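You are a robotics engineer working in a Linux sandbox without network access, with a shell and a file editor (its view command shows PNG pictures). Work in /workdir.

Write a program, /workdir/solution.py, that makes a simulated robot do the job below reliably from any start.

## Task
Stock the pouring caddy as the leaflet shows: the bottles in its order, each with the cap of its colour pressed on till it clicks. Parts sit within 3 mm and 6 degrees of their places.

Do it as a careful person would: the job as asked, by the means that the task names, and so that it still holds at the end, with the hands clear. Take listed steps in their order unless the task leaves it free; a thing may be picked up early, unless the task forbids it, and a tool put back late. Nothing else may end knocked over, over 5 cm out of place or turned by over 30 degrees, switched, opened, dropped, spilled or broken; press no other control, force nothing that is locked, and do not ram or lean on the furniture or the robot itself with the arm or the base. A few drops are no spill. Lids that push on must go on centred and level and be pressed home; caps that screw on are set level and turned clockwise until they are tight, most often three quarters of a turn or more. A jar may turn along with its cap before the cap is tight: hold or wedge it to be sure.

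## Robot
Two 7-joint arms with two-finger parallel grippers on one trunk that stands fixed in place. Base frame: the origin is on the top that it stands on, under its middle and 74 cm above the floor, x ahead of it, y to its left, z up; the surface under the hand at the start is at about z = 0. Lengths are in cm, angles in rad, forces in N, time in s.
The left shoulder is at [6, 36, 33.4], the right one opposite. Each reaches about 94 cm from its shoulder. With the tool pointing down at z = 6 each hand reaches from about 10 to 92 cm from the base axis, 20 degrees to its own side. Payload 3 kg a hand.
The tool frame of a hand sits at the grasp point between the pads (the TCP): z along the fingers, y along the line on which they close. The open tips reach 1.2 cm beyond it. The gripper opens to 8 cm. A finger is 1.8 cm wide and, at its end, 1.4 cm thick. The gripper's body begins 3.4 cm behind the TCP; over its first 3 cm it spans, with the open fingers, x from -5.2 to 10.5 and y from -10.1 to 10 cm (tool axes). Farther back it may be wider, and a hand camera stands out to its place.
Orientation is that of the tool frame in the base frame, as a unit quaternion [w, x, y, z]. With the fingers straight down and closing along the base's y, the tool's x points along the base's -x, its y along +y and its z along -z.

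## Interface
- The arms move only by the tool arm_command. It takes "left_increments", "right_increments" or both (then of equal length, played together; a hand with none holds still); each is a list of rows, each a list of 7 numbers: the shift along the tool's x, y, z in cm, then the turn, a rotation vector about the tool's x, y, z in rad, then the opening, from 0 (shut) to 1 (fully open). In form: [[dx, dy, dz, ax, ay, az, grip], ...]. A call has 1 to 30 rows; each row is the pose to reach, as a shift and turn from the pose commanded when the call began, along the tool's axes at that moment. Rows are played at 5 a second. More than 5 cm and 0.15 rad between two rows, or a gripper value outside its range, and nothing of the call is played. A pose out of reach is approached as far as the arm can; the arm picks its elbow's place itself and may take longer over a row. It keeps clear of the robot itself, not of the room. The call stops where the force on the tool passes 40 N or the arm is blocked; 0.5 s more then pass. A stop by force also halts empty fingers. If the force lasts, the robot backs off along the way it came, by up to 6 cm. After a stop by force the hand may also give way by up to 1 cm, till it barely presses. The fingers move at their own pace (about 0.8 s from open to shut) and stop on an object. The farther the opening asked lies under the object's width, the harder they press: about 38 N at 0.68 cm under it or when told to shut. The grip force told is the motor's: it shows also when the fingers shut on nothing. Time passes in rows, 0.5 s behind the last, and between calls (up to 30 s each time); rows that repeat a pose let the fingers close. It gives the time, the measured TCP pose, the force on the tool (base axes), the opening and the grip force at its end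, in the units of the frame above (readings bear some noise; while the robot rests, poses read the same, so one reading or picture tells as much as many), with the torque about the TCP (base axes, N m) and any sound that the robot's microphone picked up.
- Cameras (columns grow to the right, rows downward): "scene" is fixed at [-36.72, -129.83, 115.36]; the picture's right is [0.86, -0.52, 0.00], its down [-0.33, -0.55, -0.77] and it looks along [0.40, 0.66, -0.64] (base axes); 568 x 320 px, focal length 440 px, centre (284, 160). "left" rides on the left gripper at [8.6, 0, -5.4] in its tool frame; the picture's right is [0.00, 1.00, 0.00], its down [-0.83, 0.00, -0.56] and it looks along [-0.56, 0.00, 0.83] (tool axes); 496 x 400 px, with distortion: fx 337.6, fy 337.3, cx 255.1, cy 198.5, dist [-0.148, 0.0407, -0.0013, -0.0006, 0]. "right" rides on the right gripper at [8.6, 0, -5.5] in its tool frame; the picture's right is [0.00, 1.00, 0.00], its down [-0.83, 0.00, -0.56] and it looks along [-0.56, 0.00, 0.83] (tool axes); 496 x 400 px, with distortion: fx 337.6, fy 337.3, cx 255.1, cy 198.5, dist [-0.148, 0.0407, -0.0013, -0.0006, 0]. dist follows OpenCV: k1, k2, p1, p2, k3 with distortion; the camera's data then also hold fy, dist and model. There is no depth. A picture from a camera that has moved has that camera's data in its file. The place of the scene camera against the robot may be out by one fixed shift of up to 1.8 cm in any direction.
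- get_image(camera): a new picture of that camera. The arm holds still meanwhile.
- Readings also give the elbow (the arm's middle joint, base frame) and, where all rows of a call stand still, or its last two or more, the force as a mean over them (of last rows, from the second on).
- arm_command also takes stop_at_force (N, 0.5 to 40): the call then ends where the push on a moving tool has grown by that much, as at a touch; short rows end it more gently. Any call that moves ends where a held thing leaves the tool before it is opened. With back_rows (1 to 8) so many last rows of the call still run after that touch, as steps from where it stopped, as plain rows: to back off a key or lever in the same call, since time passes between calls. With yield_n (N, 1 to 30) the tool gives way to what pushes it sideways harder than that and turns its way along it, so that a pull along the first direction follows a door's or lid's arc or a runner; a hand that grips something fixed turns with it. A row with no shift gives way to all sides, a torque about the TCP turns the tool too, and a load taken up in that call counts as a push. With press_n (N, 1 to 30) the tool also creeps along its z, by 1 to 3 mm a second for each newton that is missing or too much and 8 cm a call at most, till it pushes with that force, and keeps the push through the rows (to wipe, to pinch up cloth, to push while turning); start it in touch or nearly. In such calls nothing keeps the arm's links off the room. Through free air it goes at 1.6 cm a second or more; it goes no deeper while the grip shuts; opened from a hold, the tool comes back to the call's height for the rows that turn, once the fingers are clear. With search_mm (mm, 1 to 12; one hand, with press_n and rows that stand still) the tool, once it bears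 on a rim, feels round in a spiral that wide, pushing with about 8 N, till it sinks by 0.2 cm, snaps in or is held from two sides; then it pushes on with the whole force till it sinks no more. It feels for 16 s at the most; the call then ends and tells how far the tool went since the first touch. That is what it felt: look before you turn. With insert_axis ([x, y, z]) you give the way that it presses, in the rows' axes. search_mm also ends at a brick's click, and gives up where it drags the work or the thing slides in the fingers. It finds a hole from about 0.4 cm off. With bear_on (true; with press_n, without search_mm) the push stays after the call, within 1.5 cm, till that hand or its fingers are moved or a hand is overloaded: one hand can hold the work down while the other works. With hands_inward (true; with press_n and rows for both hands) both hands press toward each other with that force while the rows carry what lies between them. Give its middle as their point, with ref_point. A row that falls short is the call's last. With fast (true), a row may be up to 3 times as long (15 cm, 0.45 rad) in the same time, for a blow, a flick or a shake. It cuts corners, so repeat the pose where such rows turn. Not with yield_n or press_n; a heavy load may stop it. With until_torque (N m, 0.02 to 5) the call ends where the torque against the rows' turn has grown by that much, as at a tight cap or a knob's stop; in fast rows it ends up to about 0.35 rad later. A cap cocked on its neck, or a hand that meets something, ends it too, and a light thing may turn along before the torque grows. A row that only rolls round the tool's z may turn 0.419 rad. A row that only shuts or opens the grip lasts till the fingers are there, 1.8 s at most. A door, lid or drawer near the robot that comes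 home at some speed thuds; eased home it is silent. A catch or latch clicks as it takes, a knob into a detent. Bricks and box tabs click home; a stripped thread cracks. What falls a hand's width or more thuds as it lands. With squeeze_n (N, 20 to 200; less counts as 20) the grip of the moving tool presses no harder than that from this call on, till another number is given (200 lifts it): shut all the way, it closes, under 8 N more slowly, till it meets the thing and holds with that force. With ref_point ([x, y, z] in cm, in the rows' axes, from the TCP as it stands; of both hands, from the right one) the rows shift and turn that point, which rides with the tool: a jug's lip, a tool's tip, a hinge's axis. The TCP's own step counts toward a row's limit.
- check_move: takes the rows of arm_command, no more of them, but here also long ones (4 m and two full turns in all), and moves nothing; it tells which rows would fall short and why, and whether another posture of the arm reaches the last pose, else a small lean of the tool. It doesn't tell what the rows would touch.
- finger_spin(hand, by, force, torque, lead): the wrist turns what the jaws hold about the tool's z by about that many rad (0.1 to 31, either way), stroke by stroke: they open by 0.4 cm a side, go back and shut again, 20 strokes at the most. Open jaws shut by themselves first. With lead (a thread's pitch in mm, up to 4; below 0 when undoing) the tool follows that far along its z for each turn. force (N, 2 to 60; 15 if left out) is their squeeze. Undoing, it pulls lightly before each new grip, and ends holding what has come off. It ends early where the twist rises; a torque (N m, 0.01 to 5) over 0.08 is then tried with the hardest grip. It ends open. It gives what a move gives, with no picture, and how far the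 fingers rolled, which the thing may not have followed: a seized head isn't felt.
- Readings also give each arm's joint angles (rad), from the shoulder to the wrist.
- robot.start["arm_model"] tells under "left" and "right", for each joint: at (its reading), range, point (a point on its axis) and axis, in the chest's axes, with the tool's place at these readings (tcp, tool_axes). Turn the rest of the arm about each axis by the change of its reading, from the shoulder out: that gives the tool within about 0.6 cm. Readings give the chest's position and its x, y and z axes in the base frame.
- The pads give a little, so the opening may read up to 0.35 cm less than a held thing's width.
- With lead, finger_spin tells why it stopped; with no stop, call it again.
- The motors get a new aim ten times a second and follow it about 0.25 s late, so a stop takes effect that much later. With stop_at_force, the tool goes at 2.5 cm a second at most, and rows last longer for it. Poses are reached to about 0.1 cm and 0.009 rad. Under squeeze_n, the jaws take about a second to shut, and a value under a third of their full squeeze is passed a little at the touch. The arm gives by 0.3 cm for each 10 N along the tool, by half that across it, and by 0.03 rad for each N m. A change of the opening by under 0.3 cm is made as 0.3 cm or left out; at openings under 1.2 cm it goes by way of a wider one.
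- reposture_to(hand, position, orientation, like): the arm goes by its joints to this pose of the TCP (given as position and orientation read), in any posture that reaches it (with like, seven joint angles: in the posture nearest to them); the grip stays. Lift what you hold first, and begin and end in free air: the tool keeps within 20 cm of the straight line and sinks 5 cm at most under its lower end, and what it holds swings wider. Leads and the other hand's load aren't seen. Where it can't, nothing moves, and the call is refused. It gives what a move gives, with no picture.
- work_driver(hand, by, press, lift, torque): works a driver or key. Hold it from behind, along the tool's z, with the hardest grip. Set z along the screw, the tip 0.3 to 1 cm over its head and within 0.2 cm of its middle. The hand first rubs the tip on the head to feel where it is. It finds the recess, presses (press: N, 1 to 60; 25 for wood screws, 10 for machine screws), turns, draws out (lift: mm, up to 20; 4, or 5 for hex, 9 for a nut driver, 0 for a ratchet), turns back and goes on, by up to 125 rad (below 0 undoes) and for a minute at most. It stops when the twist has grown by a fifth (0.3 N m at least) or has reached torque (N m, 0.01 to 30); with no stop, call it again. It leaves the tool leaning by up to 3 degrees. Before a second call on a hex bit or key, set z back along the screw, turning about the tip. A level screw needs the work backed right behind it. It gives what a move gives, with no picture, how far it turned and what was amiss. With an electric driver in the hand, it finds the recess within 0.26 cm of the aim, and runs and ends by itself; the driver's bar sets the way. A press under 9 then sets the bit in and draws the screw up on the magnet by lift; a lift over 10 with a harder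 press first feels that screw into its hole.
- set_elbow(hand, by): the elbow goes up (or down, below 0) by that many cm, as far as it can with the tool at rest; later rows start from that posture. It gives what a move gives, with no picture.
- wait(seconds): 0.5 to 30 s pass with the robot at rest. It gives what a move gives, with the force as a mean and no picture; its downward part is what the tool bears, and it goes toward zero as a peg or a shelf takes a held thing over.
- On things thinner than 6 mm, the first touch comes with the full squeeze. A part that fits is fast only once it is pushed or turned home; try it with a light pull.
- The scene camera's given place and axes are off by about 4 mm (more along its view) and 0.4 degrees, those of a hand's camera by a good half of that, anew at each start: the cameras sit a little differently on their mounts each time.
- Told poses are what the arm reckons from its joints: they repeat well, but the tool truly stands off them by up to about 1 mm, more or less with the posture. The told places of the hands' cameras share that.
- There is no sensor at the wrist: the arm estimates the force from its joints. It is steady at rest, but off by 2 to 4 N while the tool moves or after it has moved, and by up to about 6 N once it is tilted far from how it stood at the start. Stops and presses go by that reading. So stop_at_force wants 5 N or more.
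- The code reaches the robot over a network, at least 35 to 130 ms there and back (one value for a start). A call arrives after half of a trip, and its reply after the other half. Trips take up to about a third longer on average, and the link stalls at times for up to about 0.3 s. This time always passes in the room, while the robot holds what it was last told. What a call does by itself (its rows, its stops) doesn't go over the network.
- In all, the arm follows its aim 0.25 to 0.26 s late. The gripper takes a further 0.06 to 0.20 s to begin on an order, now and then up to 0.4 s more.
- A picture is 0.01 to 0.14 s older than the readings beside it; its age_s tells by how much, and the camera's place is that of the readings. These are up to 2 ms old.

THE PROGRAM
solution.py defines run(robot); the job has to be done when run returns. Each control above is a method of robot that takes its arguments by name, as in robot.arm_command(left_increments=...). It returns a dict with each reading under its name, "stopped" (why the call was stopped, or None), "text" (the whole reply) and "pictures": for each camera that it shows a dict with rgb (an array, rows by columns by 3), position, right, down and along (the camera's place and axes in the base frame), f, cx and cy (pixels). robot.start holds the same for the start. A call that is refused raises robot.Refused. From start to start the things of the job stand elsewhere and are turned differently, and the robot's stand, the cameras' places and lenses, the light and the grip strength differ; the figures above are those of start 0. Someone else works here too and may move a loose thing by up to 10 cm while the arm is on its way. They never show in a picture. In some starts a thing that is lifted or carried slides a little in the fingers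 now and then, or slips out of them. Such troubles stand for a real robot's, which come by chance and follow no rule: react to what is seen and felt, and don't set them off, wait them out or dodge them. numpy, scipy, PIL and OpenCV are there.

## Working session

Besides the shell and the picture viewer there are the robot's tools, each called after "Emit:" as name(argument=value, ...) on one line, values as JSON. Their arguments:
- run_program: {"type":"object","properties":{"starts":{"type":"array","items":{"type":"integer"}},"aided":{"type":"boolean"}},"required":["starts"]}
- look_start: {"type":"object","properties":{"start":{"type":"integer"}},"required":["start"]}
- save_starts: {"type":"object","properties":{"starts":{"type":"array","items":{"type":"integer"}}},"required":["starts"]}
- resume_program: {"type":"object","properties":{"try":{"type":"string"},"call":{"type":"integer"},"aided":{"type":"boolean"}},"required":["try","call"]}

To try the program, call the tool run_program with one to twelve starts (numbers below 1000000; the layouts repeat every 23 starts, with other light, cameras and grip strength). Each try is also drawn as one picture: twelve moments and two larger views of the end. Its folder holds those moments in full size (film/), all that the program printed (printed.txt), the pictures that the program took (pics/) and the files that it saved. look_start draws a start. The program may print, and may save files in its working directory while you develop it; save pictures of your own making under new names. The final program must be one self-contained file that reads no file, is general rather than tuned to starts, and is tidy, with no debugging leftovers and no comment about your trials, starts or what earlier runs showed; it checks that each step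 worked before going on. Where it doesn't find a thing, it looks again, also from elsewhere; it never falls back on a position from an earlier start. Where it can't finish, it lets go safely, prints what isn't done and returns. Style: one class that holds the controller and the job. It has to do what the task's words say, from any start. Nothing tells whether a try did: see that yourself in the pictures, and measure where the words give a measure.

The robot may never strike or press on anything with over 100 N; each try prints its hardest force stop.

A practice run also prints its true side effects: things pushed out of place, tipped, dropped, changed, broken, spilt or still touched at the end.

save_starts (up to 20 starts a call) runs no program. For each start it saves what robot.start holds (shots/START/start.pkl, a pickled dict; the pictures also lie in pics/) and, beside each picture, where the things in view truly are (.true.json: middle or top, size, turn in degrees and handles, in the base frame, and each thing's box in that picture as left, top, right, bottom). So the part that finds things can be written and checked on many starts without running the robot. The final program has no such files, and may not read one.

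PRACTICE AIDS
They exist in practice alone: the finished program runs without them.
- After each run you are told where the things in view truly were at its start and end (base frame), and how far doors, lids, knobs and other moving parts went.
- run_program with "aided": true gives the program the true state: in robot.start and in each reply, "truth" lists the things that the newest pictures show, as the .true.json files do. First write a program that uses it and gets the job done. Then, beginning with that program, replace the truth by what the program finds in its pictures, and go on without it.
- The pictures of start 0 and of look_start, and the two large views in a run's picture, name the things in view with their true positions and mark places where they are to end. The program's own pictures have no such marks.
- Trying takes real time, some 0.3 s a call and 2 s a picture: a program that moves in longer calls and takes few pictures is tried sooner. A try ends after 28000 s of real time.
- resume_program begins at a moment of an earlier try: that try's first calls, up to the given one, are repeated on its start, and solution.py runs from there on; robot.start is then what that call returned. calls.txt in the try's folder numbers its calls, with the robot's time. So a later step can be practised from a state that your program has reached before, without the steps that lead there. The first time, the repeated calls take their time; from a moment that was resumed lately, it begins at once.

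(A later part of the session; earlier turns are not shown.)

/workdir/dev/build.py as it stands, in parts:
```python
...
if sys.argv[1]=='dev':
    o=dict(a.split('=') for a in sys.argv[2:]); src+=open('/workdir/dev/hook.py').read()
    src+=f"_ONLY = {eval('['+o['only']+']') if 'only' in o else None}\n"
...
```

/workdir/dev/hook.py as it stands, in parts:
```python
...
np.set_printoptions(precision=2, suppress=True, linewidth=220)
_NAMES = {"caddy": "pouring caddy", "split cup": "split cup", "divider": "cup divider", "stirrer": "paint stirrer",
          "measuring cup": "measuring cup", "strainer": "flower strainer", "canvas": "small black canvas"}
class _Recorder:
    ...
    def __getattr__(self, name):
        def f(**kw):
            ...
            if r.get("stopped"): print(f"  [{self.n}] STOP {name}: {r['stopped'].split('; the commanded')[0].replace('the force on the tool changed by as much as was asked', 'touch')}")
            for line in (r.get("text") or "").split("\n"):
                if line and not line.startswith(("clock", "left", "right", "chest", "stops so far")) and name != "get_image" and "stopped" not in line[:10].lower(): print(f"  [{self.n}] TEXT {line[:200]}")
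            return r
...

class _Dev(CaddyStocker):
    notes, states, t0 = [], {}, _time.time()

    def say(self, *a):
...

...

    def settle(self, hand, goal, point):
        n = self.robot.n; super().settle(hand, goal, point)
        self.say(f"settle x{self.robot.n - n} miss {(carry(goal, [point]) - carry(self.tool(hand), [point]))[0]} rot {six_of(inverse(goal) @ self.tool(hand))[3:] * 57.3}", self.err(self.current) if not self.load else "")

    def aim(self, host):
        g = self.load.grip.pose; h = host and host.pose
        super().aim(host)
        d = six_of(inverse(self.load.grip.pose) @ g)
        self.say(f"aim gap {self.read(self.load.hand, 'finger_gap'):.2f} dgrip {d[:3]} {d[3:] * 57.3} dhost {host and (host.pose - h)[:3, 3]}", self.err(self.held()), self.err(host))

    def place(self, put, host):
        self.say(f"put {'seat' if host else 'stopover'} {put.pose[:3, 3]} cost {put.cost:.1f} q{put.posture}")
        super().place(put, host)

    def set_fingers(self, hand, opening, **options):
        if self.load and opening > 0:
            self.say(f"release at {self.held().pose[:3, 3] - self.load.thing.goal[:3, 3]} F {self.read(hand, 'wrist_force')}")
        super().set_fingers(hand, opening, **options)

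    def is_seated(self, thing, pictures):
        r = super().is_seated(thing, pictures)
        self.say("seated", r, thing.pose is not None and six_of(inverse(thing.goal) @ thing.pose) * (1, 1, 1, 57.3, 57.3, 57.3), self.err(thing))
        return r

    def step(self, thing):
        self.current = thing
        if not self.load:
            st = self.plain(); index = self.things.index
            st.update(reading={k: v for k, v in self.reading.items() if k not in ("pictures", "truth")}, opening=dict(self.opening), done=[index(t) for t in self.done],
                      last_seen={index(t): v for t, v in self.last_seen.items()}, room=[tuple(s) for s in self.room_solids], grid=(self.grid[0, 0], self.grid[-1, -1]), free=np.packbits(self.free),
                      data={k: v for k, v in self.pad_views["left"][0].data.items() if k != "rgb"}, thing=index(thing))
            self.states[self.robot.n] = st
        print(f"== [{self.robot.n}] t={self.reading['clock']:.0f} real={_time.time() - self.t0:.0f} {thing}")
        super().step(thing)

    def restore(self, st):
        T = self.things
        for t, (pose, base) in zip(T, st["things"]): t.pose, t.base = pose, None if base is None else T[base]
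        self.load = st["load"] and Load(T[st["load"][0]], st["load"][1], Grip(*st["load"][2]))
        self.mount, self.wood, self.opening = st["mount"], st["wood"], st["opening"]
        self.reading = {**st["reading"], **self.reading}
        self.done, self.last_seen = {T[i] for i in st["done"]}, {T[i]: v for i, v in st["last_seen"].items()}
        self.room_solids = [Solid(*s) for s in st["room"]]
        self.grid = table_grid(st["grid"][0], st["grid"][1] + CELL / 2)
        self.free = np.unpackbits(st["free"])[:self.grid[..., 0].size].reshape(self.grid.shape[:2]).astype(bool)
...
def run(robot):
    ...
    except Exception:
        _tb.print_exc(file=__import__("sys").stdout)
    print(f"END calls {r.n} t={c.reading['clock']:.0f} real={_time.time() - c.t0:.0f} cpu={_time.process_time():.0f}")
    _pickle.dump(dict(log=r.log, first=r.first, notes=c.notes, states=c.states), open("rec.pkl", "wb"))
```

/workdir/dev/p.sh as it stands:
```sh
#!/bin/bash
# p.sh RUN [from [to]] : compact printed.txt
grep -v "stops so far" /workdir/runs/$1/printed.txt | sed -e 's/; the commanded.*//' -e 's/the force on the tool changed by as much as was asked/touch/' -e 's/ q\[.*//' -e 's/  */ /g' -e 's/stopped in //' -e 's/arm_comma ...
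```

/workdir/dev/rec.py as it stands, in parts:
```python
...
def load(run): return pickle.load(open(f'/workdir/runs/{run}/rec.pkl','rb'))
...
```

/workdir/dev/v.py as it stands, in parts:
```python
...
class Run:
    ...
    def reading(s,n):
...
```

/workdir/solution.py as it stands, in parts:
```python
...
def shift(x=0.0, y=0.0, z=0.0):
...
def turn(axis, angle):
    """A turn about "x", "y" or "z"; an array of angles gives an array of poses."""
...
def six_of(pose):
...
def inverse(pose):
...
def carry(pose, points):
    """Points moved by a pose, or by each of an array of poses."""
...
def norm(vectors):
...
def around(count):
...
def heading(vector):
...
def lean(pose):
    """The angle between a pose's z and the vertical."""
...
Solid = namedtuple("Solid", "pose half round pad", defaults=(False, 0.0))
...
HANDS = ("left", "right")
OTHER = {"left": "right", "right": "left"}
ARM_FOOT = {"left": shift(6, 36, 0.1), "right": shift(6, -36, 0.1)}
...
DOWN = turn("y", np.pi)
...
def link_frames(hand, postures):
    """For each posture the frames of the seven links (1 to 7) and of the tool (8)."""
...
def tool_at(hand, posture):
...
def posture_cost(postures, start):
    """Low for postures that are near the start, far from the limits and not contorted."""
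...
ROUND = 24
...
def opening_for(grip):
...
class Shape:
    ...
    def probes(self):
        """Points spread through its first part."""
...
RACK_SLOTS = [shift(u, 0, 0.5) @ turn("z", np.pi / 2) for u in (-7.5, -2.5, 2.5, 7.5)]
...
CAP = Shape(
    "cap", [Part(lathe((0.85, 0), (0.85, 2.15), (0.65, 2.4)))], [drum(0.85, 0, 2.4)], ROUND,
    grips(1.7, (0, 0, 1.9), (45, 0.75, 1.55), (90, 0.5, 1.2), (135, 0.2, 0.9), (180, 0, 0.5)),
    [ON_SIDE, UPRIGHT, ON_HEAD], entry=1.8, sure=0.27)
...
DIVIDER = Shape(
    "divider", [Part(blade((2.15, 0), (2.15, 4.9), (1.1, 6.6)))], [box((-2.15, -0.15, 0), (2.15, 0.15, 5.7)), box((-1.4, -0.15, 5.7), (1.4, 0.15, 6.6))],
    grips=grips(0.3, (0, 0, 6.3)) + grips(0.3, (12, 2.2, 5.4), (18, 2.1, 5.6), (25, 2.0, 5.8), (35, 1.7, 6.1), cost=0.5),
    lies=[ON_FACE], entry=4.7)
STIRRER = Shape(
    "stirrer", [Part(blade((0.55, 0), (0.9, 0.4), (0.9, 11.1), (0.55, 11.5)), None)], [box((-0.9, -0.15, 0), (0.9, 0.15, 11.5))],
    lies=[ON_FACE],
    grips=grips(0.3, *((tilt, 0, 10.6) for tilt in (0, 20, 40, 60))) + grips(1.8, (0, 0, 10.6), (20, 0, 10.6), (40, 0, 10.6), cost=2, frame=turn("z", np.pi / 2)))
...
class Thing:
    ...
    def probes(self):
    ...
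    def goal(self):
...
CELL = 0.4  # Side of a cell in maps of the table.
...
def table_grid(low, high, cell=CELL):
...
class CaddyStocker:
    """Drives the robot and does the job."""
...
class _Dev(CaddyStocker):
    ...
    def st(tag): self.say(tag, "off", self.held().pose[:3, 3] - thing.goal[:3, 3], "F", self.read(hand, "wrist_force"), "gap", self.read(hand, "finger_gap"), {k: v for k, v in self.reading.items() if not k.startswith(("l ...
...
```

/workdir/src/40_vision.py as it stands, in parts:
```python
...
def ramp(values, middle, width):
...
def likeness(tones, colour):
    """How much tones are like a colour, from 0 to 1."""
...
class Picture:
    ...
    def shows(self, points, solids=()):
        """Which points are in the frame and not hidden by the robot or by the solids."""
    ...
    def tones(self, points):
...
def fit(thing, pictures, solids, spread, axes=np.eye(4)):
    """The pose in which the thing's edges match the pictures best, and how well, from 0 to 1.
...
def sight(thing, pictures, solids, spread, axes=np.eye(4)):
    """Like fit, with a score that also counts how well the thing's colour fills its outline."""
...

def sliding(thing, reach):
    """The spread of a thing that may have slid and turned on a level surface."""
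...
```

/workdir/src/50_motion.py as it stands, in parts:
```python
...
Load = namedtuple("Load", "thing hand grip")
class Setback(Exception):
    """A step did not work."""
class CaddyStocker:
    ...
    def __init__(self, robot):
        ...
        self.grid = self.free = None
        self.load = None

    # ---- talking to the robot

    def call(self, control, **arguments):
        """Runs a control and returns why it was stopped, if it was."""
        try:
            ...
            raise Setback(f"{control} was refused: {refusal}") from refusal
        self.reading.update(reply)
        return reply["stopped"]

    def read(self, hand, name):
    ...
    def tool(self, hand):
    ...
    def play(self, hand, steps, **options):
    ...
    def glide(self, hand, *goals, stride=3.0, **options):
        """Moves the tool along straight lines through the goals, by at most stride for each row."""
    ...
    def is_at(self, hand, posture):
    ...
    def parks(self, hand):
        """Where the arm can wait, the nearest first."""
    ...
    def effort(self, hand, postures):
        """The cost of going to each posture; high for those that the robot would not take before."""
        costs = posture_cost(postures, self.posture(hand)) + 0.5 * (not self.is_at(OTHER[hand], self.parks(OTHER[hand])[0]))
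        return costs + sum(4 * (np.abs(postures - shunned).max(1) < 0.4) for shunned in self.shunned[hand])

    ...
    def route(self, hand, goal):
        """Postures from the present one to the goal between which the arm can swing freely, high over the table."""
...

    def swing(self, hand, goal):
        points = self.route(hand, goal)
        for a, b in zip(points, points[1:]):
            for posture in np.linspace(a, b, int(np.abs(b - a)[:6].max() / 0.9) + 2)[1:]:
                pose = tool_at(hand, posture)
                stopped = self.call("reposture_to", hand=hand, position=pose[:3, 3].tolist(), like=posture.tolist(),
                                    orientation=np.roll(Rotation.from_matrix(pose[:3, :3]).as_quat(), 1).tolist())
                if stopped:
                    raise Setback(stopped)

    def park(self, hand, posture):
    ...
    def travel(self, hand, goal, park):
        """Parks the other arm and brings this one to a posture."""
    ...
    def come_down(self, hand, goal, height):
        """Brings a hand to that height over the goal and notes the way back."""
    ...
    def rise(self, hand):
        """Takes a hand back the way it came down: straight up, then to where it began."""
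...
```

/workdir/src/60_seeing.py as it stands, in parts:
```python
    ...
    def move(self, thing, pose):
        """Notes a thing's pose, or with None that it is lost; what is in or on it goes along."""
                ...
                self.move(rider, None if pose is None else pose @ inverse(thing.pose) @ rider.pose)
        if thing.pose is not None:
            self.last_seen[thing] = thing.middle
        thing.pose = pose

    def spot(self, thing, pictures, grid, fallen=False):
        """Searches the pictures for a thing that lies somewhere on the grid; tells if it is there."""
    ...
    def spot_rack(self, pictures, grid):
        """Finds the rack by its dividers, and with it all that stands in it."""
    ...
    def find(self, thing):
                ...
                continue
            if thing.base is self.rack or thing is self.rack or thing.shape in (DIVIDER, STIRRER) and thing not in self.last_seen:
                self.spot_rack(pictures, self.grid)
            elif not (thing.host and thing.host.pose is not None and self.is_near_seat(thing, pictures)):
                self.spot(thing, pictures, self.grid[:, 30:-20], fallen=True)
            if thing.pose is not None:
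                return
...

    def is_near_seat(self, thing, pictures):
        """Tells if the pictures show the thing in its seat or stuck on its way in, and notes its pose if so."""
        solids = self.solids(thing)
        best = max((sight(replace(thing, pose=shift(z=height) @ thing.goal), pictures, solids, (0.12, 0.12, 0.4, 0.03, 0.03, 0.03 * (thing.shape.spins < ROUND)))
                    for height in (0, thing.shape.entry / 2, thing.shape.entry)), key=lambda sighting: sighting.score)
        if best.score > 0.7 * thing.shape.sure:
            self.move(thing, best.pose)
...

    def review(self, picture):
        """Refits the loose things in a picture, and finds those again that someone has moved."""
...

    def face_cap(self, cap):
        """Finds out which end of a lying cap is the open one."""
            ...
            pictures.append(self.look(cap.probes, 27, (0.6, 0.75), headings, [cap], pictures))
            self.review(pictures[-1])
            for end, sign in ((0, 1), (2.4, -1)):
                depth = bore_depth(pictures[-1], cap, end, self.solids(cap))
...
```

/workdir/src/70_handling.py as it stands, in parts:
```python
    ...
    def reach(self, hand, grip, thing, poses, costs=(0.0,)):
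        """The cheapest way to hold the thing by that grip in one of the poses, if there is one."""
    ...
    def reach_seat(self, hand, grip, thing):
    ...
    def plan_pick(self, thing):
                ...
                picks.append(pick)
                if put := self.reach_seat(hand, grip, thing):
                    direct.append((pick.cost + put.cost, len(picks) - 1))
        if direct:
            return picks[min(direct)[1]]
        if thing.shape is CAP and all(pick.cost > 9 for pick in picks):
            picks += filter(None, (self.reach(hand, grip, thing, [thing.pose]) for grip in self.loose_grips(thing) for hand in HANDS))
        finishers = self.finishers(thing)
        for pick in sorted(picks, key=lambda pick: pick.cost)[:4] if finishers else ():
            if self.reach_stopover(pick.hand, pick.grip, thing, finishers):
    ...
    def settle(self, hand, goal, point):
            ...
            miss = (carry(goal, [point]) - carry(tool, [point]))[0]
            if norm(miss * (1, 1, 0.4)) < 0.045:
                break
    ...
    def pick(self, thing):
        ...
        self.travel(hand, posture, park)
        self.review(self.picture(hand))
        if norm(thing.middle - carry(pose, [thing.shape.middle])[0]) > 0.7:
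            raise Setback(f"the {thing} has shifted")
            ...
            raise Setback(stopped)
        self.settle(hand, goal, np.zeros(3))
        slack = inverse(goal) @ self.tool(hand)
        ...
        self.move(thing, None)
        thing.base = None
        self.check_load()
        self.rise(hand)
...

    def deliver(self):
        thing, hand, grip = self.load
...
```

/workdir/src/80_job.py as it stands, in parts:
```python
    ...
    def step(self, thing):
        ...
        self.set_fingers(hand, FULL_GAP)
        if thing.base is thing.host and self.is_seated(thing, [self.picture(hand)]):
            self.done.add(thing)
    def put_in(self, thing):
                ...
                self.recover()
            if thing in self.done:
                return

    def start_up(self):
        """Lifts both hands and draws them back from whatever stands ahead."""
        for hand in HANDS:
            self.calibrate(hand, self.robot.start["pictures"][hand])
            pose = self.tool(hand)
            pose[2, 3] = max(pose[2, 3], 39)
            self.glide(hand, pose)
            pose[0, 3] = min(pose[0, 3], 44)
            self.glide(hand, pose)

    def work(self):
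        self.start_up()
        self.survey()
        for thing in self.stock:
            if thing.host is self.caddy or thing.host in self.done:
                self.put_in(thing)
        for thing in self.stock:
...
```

```bash
cd /workdir && python3 - <<'E'
import re
def sub(f,a,b):
    s=open(f).read(); assert s.count(a)==1,(f,a,s.count(a)); open(f,'w').write(s.replace(a,b))
M='src/50_motion.py'; S='src/60_seeing.py'; H='src/70_handling.py'; J='src/80_job.py'
sub(M,'''        self.load = None

    # ---- talking''','''        self.load = None
        self.misses = 0
        self.heard = ""
        self.faint = set()

    # ---- talking''')
sub(M,'''        self.reading.update(reply)
''','''        self.reading.update(reply)
        self.heard += reply.get("heard") or ""
''')
sub(M,'''        """The cost of going to each posture; high for those that the robot would not take before."""
        costs = posture_cost(postures, self.posture(hand)) + 0.5 * (not self.is_at(OTHER[hand], self.parks(OTHER[hand])[0]))
''','''        """The cost of going to each posture; high close to the other arm and where the robot would not go before."""
        costs = posture_cost(postures, self.posture(hand)) + 0.5 * (not self.is_at(OTHER[hand], self.parks(OTHER[hand])[0]))
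        palms = carry(link_frames(hand, postures)[:, 8], [(0, 0, -9)])[:, 0]
        costs += 4 * ramp(-norm((palms - ARM_FOOT[OTHER[hand]][:3, 3])[:, :2]), -24, 8)
''')
sub(M,'''    def swing(self, hand, goal):
        points = self.route(hand, goal)
        for a, b in zip(points, points[1:]):
            for posture in np.linspace(a, b, int(np.abs(b - a)[:6].max() / 0.9) + 2)[1:]:
                pose = tool_at(hand, posture)
                stopped = self.call("reposture_to", hand=hand, position=pose[:3, 3].tolist(), like=posture.tolist(),
                                    orientation=np.roll(Rotation.from_matrix(pose[:3, :3]).as_quat(), 1).tolist())
                if stopped:
                    raise Setback(stopped)
''','''    def stray(self, hand, posture):
        """How far the arm's links are from where they are in that posture."""
        frames = link_frames(hand, np.array([posture, self.posture(hand)]))
        return norm(frames[0, :, :3, 3] - frames[1, :, :3, 3])[[4, 5, 8]].max()

    def reposture(self, hand, posture):
        """Goes to a posture by the joints or, where the robot refuses that, by leading the tool along the same way."""
        pose, start = tool_at(hand, posture), self.posture(hand)
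        try:
            stopped = self.call("reposture_to", hand=hand, position=pose[:3, 3].tolist(), like=posture.tolist(),
                                orientation=np.roll(Rotation.from_matrix(pose[:3, :3]).as_quat(), 1).tolist())
        except Setback:
            for via in np.linspace(start, posture, int(np.abs(posture - start).max() / 0.3) + 2)[1:]:
                if stopped := self.glide(hand, tool_at(hand, via)) or self.stray(hand, via) > 8 and "the arm strays from its way":
                    break
        if stopped:
            raise Setback(stopped)

    def swing(self, hand, goal):
        points = self.route(hand, goal)
        for a, b in zip(points, points[1:]):
            for posture in np.linspace(a, b, int(np.abs(b - a)[:6].max() / 0.9) + 2)[1:]:
                self.reposture(hand, posture)
        if self.stray(hand, goal) > 2.5:
            self.reposture(hand, goal)
        if self.stray(hand, goal) > 6 or norm((self.tool(hand) - tool_at(hand, goal))[:3, 3]) > 1:
            raise Setback(f"the {hand} arm has not reached its posture")
''')
# seeing
sub(S,'''        solids = self.solids(thing)
        best = max((sight(replace(thing, pose=shift(z=height) @ thing.goal), pictures, solids, (0.12, 0.12, 0.4, 0.03, 0.03, 0.03 * (thing.shape.spins < ROUND)))
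                    for height in (0, thing.shape.entry / 2, thing.shape.entry)), key=lambda sighting: sighting.score)
        if best.score''','''        solids, spin = self.solids(thing), 0.02 * (thing.shape.spins < ROUND)
        best = clearest(sight(replace(thing, pose=thing.goal), pictures, solids, (0.06, 0.06, 0.05, 0.015, 0.015, spin)), *(
            sight(replace(thing, pose=shift(z=share * thing.shape.entry) @ thing.goal), pictures, solids, (0.12, 0.12, 0.4, 0.03, 0.03, spin))
            for share in (0.5, 1)))
        if best.score''')
s=open(S).read(); a=s.index('    def review('); b=s.index('    def face_cap')
open(S,'w').write(s[:a]+'''    def resight(self, thing, picture, solids):
        """Looks for a thing close to where it is taken to be: slid on the table, or tipped in the rack."""
        if thing.base is not self.rack:
            return sight(thing, [picture], solids, sliding(thing, 0.3))
        guesses = [replace(thing, pose=thing.pose @ turn("y", angle)) for angle in (0, -0.15, 0.15, -0.3, 0.3)]
        return clearest(*(sight(guess, [picture], solids, (0.1, 0.05, 0.04, 0.01, 0.04, 0.01), guess.pose) for guess in guesses))

    def review(self, picture, wanted=None):
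        """Refits the loose things in a picture, and notices those that are gone from their places."""
        lost = []
        for thing in self.things:
            if thing.pose is None or thing is self.leaflet or thing.base and (thing is not wanted or thing.base is not self.rack):
                continue
            solids = self.solids(thing) + (self.held().solids if self.load else [])
            shown = picture.shows(thing.probes, solids)
            if shown.mean() > (0.3 if thing is wanted else 0.7) and norm(picture.eye - thing.middle) < 40:
                found = self.resight(thing, picture, solids)
                is_bare = likeness(picture.tones(thing.probes[shown]), "wood").mean() > 0.6
                if found.score > 0.5 * thing.shape.sure:
                    self.move(thing, found.pose)
                elif shown.mean() > 0.7 and (thing is wanted or is_bare and thing not in self.faint):
                    lost.append(thing)
        for thing in lost:
            self.move(thing, None)
        if lost:
            raise Setback(f"the {lost[0]} is no longer where it was")

'''+s[b:])
sub(S,'''            if thing.pose is not None:
                return
        raise Setback(f"the {thing} was not found")''','''            if thing.pose is not None:
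                if norm(thing.middle - self.last_seen.get(thing, np.inf)) < 0.5:
                    self.faint.add(thing)
                return
        raise Setback(f"the {thing} was not found")''')
sub(S,'''            self.review(pictures[-1])
''','''            self.review(pictures[-1], cap)
''')
sub('src/40_vision.py','''def sliding(thing, reach):''','''def clearest(expected, *others):
    """The expected sighting, unless another is clearly better."""
    best = max(others, key=lambda sighting: sighting.score)
    return best if best.score > 1.25 * expected.score + 0.02 else expected


def sliding(thing, reach):''')
# handling
sub(H,'''    def settle(self, hand, goal, point):''','''    def settle(self, hand, goal, point, tolerance):''')
sub(H,'''< 0.045:''','''< tolerance:''')
sub(H,'''        self.review(self.picture(hand))
        if norm''','''        self.review(self.picture(hand), thing)
        if norm''')
sub(H,'''        self.review(self.picture(hand))
        goal''','''        self.review(self.picture(hand), thing)
        goal''')
sub(H,'''self.settle(hand, goal, np.zeros(3))''','''self.settle(hand, goal, np.zeros(3), 0.13)''')
sub(H,'''        thing.base = None
        self.check_load()''','''        thing.base, self.misses = None, 0
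        self.check_load()''')
s=open(H).read(); a=s.index('    def aim('); b=s.index('    def deliver')
open(H,'w').write(s[:a]+'''    def aim(self, host):
        """Looks at the load and at what it goes into, and corrects where both are taken to be."""
        thing, hand, grip = self.load
        picture = self.picture(hand)
        self.check_load()
        spin = 0.01 * (thing.shape.spins < ROUND)
        found = clearest(*(sight(self.held(), [picture], self.solids(), spread, shift(*picture.tool[:3, 3]) @ axes) for spread, axes in (
            ((0.015, 0.015, 0.02, 0.008, 0.012, spin), self.load_axes()), ((0.08, 0.03, 0.35, 0.01, 0.06, spin), self.load_axes()))))
        if found.score > 0.4 * thing.shape.sure and not grip.loose:
            self.load = Load(thing, hand, grip._replace(pose=inverse(found.pose) @ picture.tool))
        self.review(picture, host)
        if host and host.base:
            spread = np.add(sliding(host, 0.04), (0, 0, 0.02, 0, 0, 0))
            self.move(host, fit(host, [picture], self.solids(host) + self.held().solids, spread).pose)

    def load_axes(self):
        """Axes with z up and y along the line on which the loaded fingers close."""
        return turn("z", heading(self.tool(self.load.hand)[:3, 1]) - np.pi / 2)

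    def slide_in(self, pose, entry):
        """Lowers the load to that pose, feeling for the opening if it meets the rim."""
        thing, hand, _ = self.load
        for _ in range(2):
            self.glide(hand, shift(z=pose[2, 3] - self.held().pose[2, 3] - 0.1) @ self.tool(hand), stride=0.4, stop_at_force=7)
            self.check_load()
            if self.held().pose[2, 3] - pose[2, 3] < max(0.4, min(0.8, entry / 2)) and norm((self.held().pose - pose)[:2, 3]) < 0.7:
                return
            if entry:
                self.play(hand, np.zeros((2, 6)), press_n=8, search_mm=min(4 + 2 * self.misses, 9), insert_axis=(-self.tool(hand)[2, :3]).tolist())
                self.check_load()
        self.misses += 1
        raise Setback(f"the {thing} does not go in")

    def press_on(self):
        """Presses the cap in the fingers down, ever harder, until it clicks."""
        cap, hand, _ = self.load
        for force in (22, 30, 37):
            if "snap" not in self.heard:
                self.glide(hand, shift(z=-1.8) @ self.tool(hand), stride=0.15, stop_at_force=force)
        if "snap" not in self.heard:
            self.misses += 1
            raise Setback(f"the {cap} has not clicked")

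    def place(self, put, host):
        """Brings the load down as planned, into the host or onto the table, and lets go."""
        thing, hand, _ = self.load
        local = inverse(host.pose) @ put.pose if host else put.pose
        entry = thing.shape.entry - (put.pose - thing.goal)[2, 3] if host else 0
        self.travel(hand, put.posture, put.park)
        for height in (thing.shape.clearing, entry + 0.35):
            self.aim(host)
            pose = host.pose @ local if host else local
            self.come_down(hand, pose @ self.load.grip.pose, height)
        self.settle(hand, shift(z=height) @ pose @ self.load.grip.pose, inverse(self.load.grip.pose)[:3, 3], 0.045 if host else 0.3)
        self.heard = ""
        self.slide_in(pose, entry)
        if host and thing.shape is CAP:
            self.press_on()
        self.set_fingers(hand, opening_for(self.load.grip))
        self.load = None
        thing.pose, thing.base = thing.goal if host else pose, host
        self.rise(hand)

'''+s[b:])
sub(H,'''        found = clearest(*(sight(self.held(), [picture], self.solids(), spread, shift(*picture.tool[:3, 3]) @ axes) for spread, axes in (
            ((0.015, 0.015, 0.02, 0.008, 0.012, spin), self.load_axes()), ((0.08, 0.03, 0.35, 0.01, 0.06, spin), self.load_axes()))))
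''','''        axes = shift(*picture.tool[:3, 3]) @ turn("z", heading(picture.tool[:3, 1]) - np.pi / 2)
        kept, slid = (0.015, 0.015, 0.02, 0.008, 0.012, spin), (0.08, 0.03, 0.35, 0.01, 0.06, spin)
        found = clearest(*(sight(self.held(), [picture], self.solids(), spread, axes) for spread in (kept, slid)))
''')
sub(H,'''    def load_axes(self):
        """Axes with z up and y along the line on which the loaded fingers close."""
        return turn("z", heading(self.tool(self.load.hand)[:3, 1]) - np.pi / 2)

''','')
sub(H,'''        if put := self.reach_seat(hand, grip, thing):
            self.place(put, thing.host)
            return
        put = self.reach_stopover(hand, grip, thing, self.finishers(thing))
        if not put:
            raise Setback(f"there is no place for the {thing}")
        self.place(put, None)
''','''        seat = self.reach_seat(hand, grip, thing)
        stopover = (not seat or self.misses > 1) and self.reach_stopover(hand, grip, thing, self.finishers(thing))
        if stopover:
            self.place(stopover, None)
        elif seat:
            self.place(seat, thing.host)
        else:
            raise Setback(f"there is no place for the {thing}")
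''')
sub(J,'''        if thing.base is thing.host and self.is_seated(thing, [self.picture(hand)]):''','''        if thing.base is thing.host and (thing.shape is CAP or self.is_seated(thing, [self.picture(hand)])):''')
sub(J,'''            if thing in self.done:
                return

''','''            if thing in self.done:
                return
        if self.load:
            self.let_go()

    def let_go(self):
        """Puts the load down on a free place of the table, however it is held."""
        thing, hand, grip = self.load
        for place in self.free_places(thing, self.held().middle):
            with suppress(Setback):
                if put := self.reach(hand, grip, thing, [shift(*place) @ turn("z", angle) for angle in around(4)], np.zeros(4)):
                    self.place(put, None)
                    self.move(thing, None)
                    return
            self.recover()
            if not self.load:
                return

''')
# dev hook
K='dev/hook.py'
sub(K,'''_NAMES = {''','''_LOG = open("log.txt", "w", buffering=1) if __name__ != "__off__" else None
_print = print
def print(*a): _print(*a, file=_LOG)
_NAMES = {''')
sub(K,'''_tb.print_exc(file=__import__("sys").stdout)
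    print(f"END''','''_tb.print_exc(file=_LOG); _tb.print_exc(file=__import__("sys").stdout)
    _print("not done:", [str(t) for t in c.stock if t not in c.done])
    _print(f"END''')
sub(K,'''    def settle(self, hand, goal, point):
        n = self.robot.n; super().settle(hand, goal, point)''','''    def resight(self, thing, picture, solids):
        r = super().resight(thing, picture, solids)
        if thing is self.current or r.score < 0.6 * thing.shape.sure: self.say(f"resight {thing} {r.score:.2f} d {six_of(inverse(thing.pose) @ r.pose) * (1, 1, 1, 57.3, 57.3, 57.3)}")
        return r

    def settle(self, hand, goal, point, tolerance):
        n = self.robot.n; super().settle(hand, goal, point, tolerance)''')
sub(K,'''class _Dev(CaddyStocker):
''','''_clearest, _scores = clearest, []
def clearest(*s):
    _scores.append(np.array([x.score for x in s])); return _clearest(*s)


class _Dev(CaddyStocker):
    current = None
''')
sub(K,'''        super().aim(host)
''','''        _scores.clear(); super().aim(host)
''')
sub(K,'''f"aim gap''','''f"aim {_scores[0]} gap''')
sub(K,'''self.say("seated", r,''','''self.say("seated", r, _scores[-1],''')
sub(K,'''            for line in (r.get("text")''','''            if r.get("heard"): print(f"  [{self.n}] HEARD {r['heard']}")
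            for line in (r.get("text")''')
sub(K,'''"chest", "stops so far")''','''"chest", "stops so far", "heard")''')
sub('dev/p.sh','printed.txt |','log.txt |')
E
grep -n "def put_in" -A32 src/80_job.py | head -50; python3 dev/build.py dev; python3 -m pyflakes solution.py 2>&1 | head
```

```text
37:    def put_in(self, thing):
38-        for _ in range(ATTEMPTS):
39-            try:
40-                self.step(thing)
41-            except Setback as setback:
42-                print(f"{thing}: {setback}")
43-                self.recover()
44-            if thing in self.done:
45-                return
46-        if self.load:
47-            self.let_go()
48-
49-    def let_go(self):
50-        """Puts the load down on a free place of the table, however it is held."""
51-        thing, hand, grip = self.load
52-        for place in self.free_places(thing, self.held().middle):
53-            with suppress(Setback):
54-                if put := self.reach(hand, grip, thing, [shift(*place) @ turn("z", angle) for angle in around(4)], np.zeros(4)):
55-                    self.place(put, None)
56-                    self.move(thing, None)
57-                    return
58-            self.recover()
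59-            if not self.load:
60-                return
61-
62-    def start_up(self):
63-        """Lifts both hands and draws them back from whatever stands ahead."""
64-        for hand in HANDS:
65-            self.calibrate(hand, self.robot.start["pictures"][hand])
66-            pose = self.tool(hand)
67-            pose[2, 3] = max(pose[2, 3], 39)
68-            self.glide(hand, pose)
69-            pose[0, 3] = min(pose[0, 3], 44)
1638 lines
python3.13: No module named pyflakes
```

```bash
cd /workdir && export OMP_NUM_THREADS=1 OPENBLAS_NUM_THREADS=1 && python3 - <<'E'
def sub(f,a,b):
    s=open(f).read(); assert s.count(a)==1,(f,a,s.count(a)); open(f,'w').write(s.replace(a,b))
H='src/70_handling.py'
sub(H,'''        for _ in range(2):
            self.glide(hand, shift(z=pose''','''        for may_search in (entry > 0, False):
            self.glide(hand, shift(z=pose''')
sub(H,'''            if entry:
''','''            if may_search:
''')
E
cat > dev/lint.py <<'E'
"lint.py FILE : undefined and unused global names, unused methods, long lines"
import sys,symtable,builtins,ast,re
src=open(sys.argv[1]).read(); top=symtable.symtable(src,'s','exec'); defined={s.get_name() for s in top.get_symbols() if s.is_assigned() or s.is_imported() or s.is_namespace()}
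def walk(t):
    for s in t.get_symbols():
        if s.is_referenced() and s.is_global() and s.get_name() not in defined and not hasattr(builtins,s.get_name()): print('undefined',s.get_name(),'in',t.get_name())
        if t.get_type()=='function' and s.is_local() and not s.is_referenced() and not s.get_name().startswith(('_','.')) and s.get_name()!='self' and not any(s.get_name() in [x.get_name() for x in c.get_symbols()] for c in allc(t)): print('unused local',s.get_name(),'in',t.get_name())
    for c in t.get_children(): walk(c)
def allc(t): return [y for c in t.get_children() for y in [c]+allc(c)]
walk(top)
tree=ast.parse(src); meths={n.name for n in ast.walk(tree) if isinstance(n,ast.FunctionDef)}
for n in defined|meths:
    if len(re.findall(r'\b'+n+r'\b',src))<2 and n!='run' and not n.startswith('__'): print('unused',n)
attrs={n.attr for n in ast.walk(tree) if isinstance(n,ast.Attribute) and isinstance(n.value,ast.Name) and n.value.id=='self' and isinstance(n.ctx,ast.Load)}
stored={n.attr for n in ast.walk(tree) if isinstance(n,ast.Attribute) and isinstance(n.ctx,ast.Store)}|{n.target.id for n in ast.walk(tree) if isinstance(n,ast.AnnAssign)}
print('unknown attrs',attrs-stored-meths)
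E
python3 dev/build.py final; python3 dev/lint.py solution.py; cd dev; cat > t23.py <<'E'
"t23.py RUN CALL [stockidx]: planner on a saved state"
from v import *
def restored(run,call):
    R=Run(run); k=max(n for n in R.states if n<=call); st=R.states[k]; c=CaddyStocker(type('R',(),dict(start=st['reading']))); T=c.things
    for t,(p,b) in zip(T,st['things']): t.pose,t.base=p,None if b is None else T[b]
    c.mount,c.wood,c.opening=st['mount'],st['wood'],st['opening']; c.done={T[i] for i in st['done']}; c.last_seen={T[i]:v for i,v in st['last_seen'].items()}
    c.room_solids=[Solid(*s) for s in st['room']]; c.grid=table_grid(st['grid'][0],st['grid'][1]+CELL/2)
    c.free=np.unpackbits(st['free'])[:c.grid[...,0].size].reshape(c.grid.shape[:2]).astype(bool)
    return c,T[st['thing']]
if __name__=='__main__':
    c,t=restored(sys.argv[1],int(sys.argv[2]))
    if len(sys.argv)>3: t=c.stock[int(sys.argv[3])]
    print(t,t.middle,'goal',t.goal[:3,3],'leaflet',c.leaflet.pose[:3,3],[(s.pose[:3,3],s.half) for s in c.room_solids[3:]])
    for g in t.shape.grips:
        for h in HANDS:
            p,q=c.reach(h,g,t,[t.pose]),c.reach_seat(h,g,t)
            if p or q: print(h,g.width,round(np.degrees(lean(g.pose@DOWN))),g.pose[:3,3],p and round(p.cost,1),q and round(q.cost,1))
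E
python3 t23.py 012_start0 745 18
```

```text
1475 lines
unused local radius in beads
unused local frames in link_spheres
unused local tool in finger_solids
unused local gap in finger_solids
unused local at in lathe
unused local width in block
unused local depth in block
unused local at in block
unused local heights in block
unused local width in grips
unused local cost in grips
unused local frame in grips
unused local radius in spheres
unused local solids in fit
unused local nudges in fit
unused local points in fit
unused local normals in fit
unused local probes in sight
unused local grid in best_footprints
unused local flips in likely_poses
unused local without in solids
unused local away in passable
unused local points in look
unused local headings in look
unused local solids in look
unused local y in find
unused local take in reach_stopover
unused local thing in finishers
unused local place in let_go
unknown attrs {'FAR'}
wood stirrer [ 21.56 -13.24   0.15] goal [ 29.18 -29.25   1.1 ] leaflet [ 53.2  -15.22   0.  ] [(array([ 27.  , -68.02,   3.  ]), array([3.6, 3.8, 3. ])), (array([ 30.3 , -79.52,   3.  ]), array([3.11, 6.08, 3.  ])), (array([ 37.8 , -69.22,   3.  ]), array([2.6, 2.4, 3. ]))]
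left 0.3 0 [ 0.   0.  10.6] None 2.8
left 0.3 0 [ 0.   0.  10.6] None 2.8
left 0.3 20 [ 0.   0.  10.6] None 3.5
right 0.3 20 [ 0.   0.  10.6] None 6.0
left 0.3 20 [ 0.   0.  10.6] None 4.0
right 0.3 20 [ 0.   0.  10.6] None 8.5
left 0.3 40 [ 0.   0.  10.6] None 4.4
right 0.3 40 [ 0.   0.  10.6] None 4.9
left 0.3 40 [ 0.   0.  10.6] None 4.6
right 0.3 40 [ 0.   0.  10.6] None 5.9
left 0.3 60 [ 0.   0.  10.6] None 5.4
right 0.3 60 [ 0.   0.  10.6] None 4.6
left 0.3 60 [ 0.   0.  10.6] None 5.7
right 0.3 60 [ 0.   0.  10.6] None 6.1
left 1.8 0 [ 0.   0.  10.6] None 4.6
left 1.8 0 [ 0.   0.  10.6] None 4.6
left 1.8 20 [ 0.   0.  10.6] None 5.9
right 1.8 20 [ 0.   0.  10.6] None 6.0
left 1.8 20 [ 0.   0.  10.6] None 4.4
right 1.8 20 [ 0.   0.  10.6] None 6.2
left 1.8 40 [ 0.   0.  10.6] None 6.8
right 1.8 40 [ 0.   0.  10.6] None 6.8
left 1.8 40 [ 0.   0.  10.6] None 5.4
right 1.8 40 [ 0.   0.  10.6] None 6.9
```

```bash
cd /workdir && export OMP_NUM_THREADS=1 OPENBLAS_NUM_THREADS=1 && python3 - <<'E'
def sub(f,a,b):
    s=open(f).read(); assert s.count(a)==1,(f,a,s.count(a)); open(f,'w').write(s.replace(a,b))
S='src/60_seeing.py'
sub(S,'''            if thing.base is self.rack or thing is self.rack or thing.shape in (DIVIDER, STIRRER) and thing not in self.last_seen:
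                self.spot_rack(pictures, self.grid)
            elif not (thing.host and thing.host.pose is not None and self.is_near_seat(thing, pictures)):
                self.spot(thing, pictures, self.grid[:, 30:-20], fallen=True)
''','''            if thing is self.rack or thing.shape in (DIVIDER, STIRRER) and thing not in self.last_seen:
                self.spot_rack(pictures, self.grid)
            elif not (self.was_near(thing, thing.host) and self.is_near_seat(thing, pictures)
                      or thing.shape in (DIVIDER, STIRRER) and self.was_near(thing, self.rack) and self.is_racked(thing, pictures)):
                self.spot(thing, pictures, self.grid[:, 30:-20], fallen=True)
''')
sub(S,'''    def is_near_seat(self, thing, pictures):''','''    def was_near(self, thing, holder):
        """Tells if the thing was last seen over or close by the holder."""
        return (thing in self.last_seen and holder is not None and holder.pose is not None
                and norm((self.last_seen[thing] - holder.middle)[:2]) < holder.shape.radius + 10)

    def is_racked(self, thing, pictures):
        """Tells if the pictures show the thing in a free slot of the rack, and notes its pose if so."""
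        taken = [other.pose[:3, 3] for other in self.stock if other.base is self.rack and other.pose is not None]
        slots = [slot for slot in self.rack.pose @ RACK_SLOTS if all(norm(slot[:3, 3] - foot) > 2 for foot in taken)]
        best = max((self.resight(replace(thing, pose=slot, base=self.rack), pictures, self.solids()) for slot in slots), key=lambda sighting: sighting.score)
        if best.score > thing.shape.sure:
            thing.pose, thing.base = best.pose, self.rack
        return best.score > thing.shape.sure

    def is_near_seat(self, thing, pictures):''')
sub(S,'''    def resight(self, thing, picture, solids):''','''    def resight(self, thing, pictures, solids):''')
sub(S,'''            return sight(thing, [picture], solids, sliding(thing, 0.3))''','''            return sight(thing, pictures, solids, sliding(thing, 0.3))''')
sub(S,'''sight(guess, [picture], solids, (0.1,''','''sight(guess, pictures, solids, (0.1,''')
sub(S,'''self.resight(thing, picture, solids)
''','''self.resight(thing, [picture], solids)
''')
sub('dev/lint.py',"        if t.get_type()=='function' and s.is_local()","        if 0 and s.is_local()")
E
python3 dev/build.py dev; python3 dev/lint.py solution.py
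```

```text
1653 lines
unused _zlib
unused _b64
unknown attrs {'FAR', 'notes', 't0', 'states'}
```

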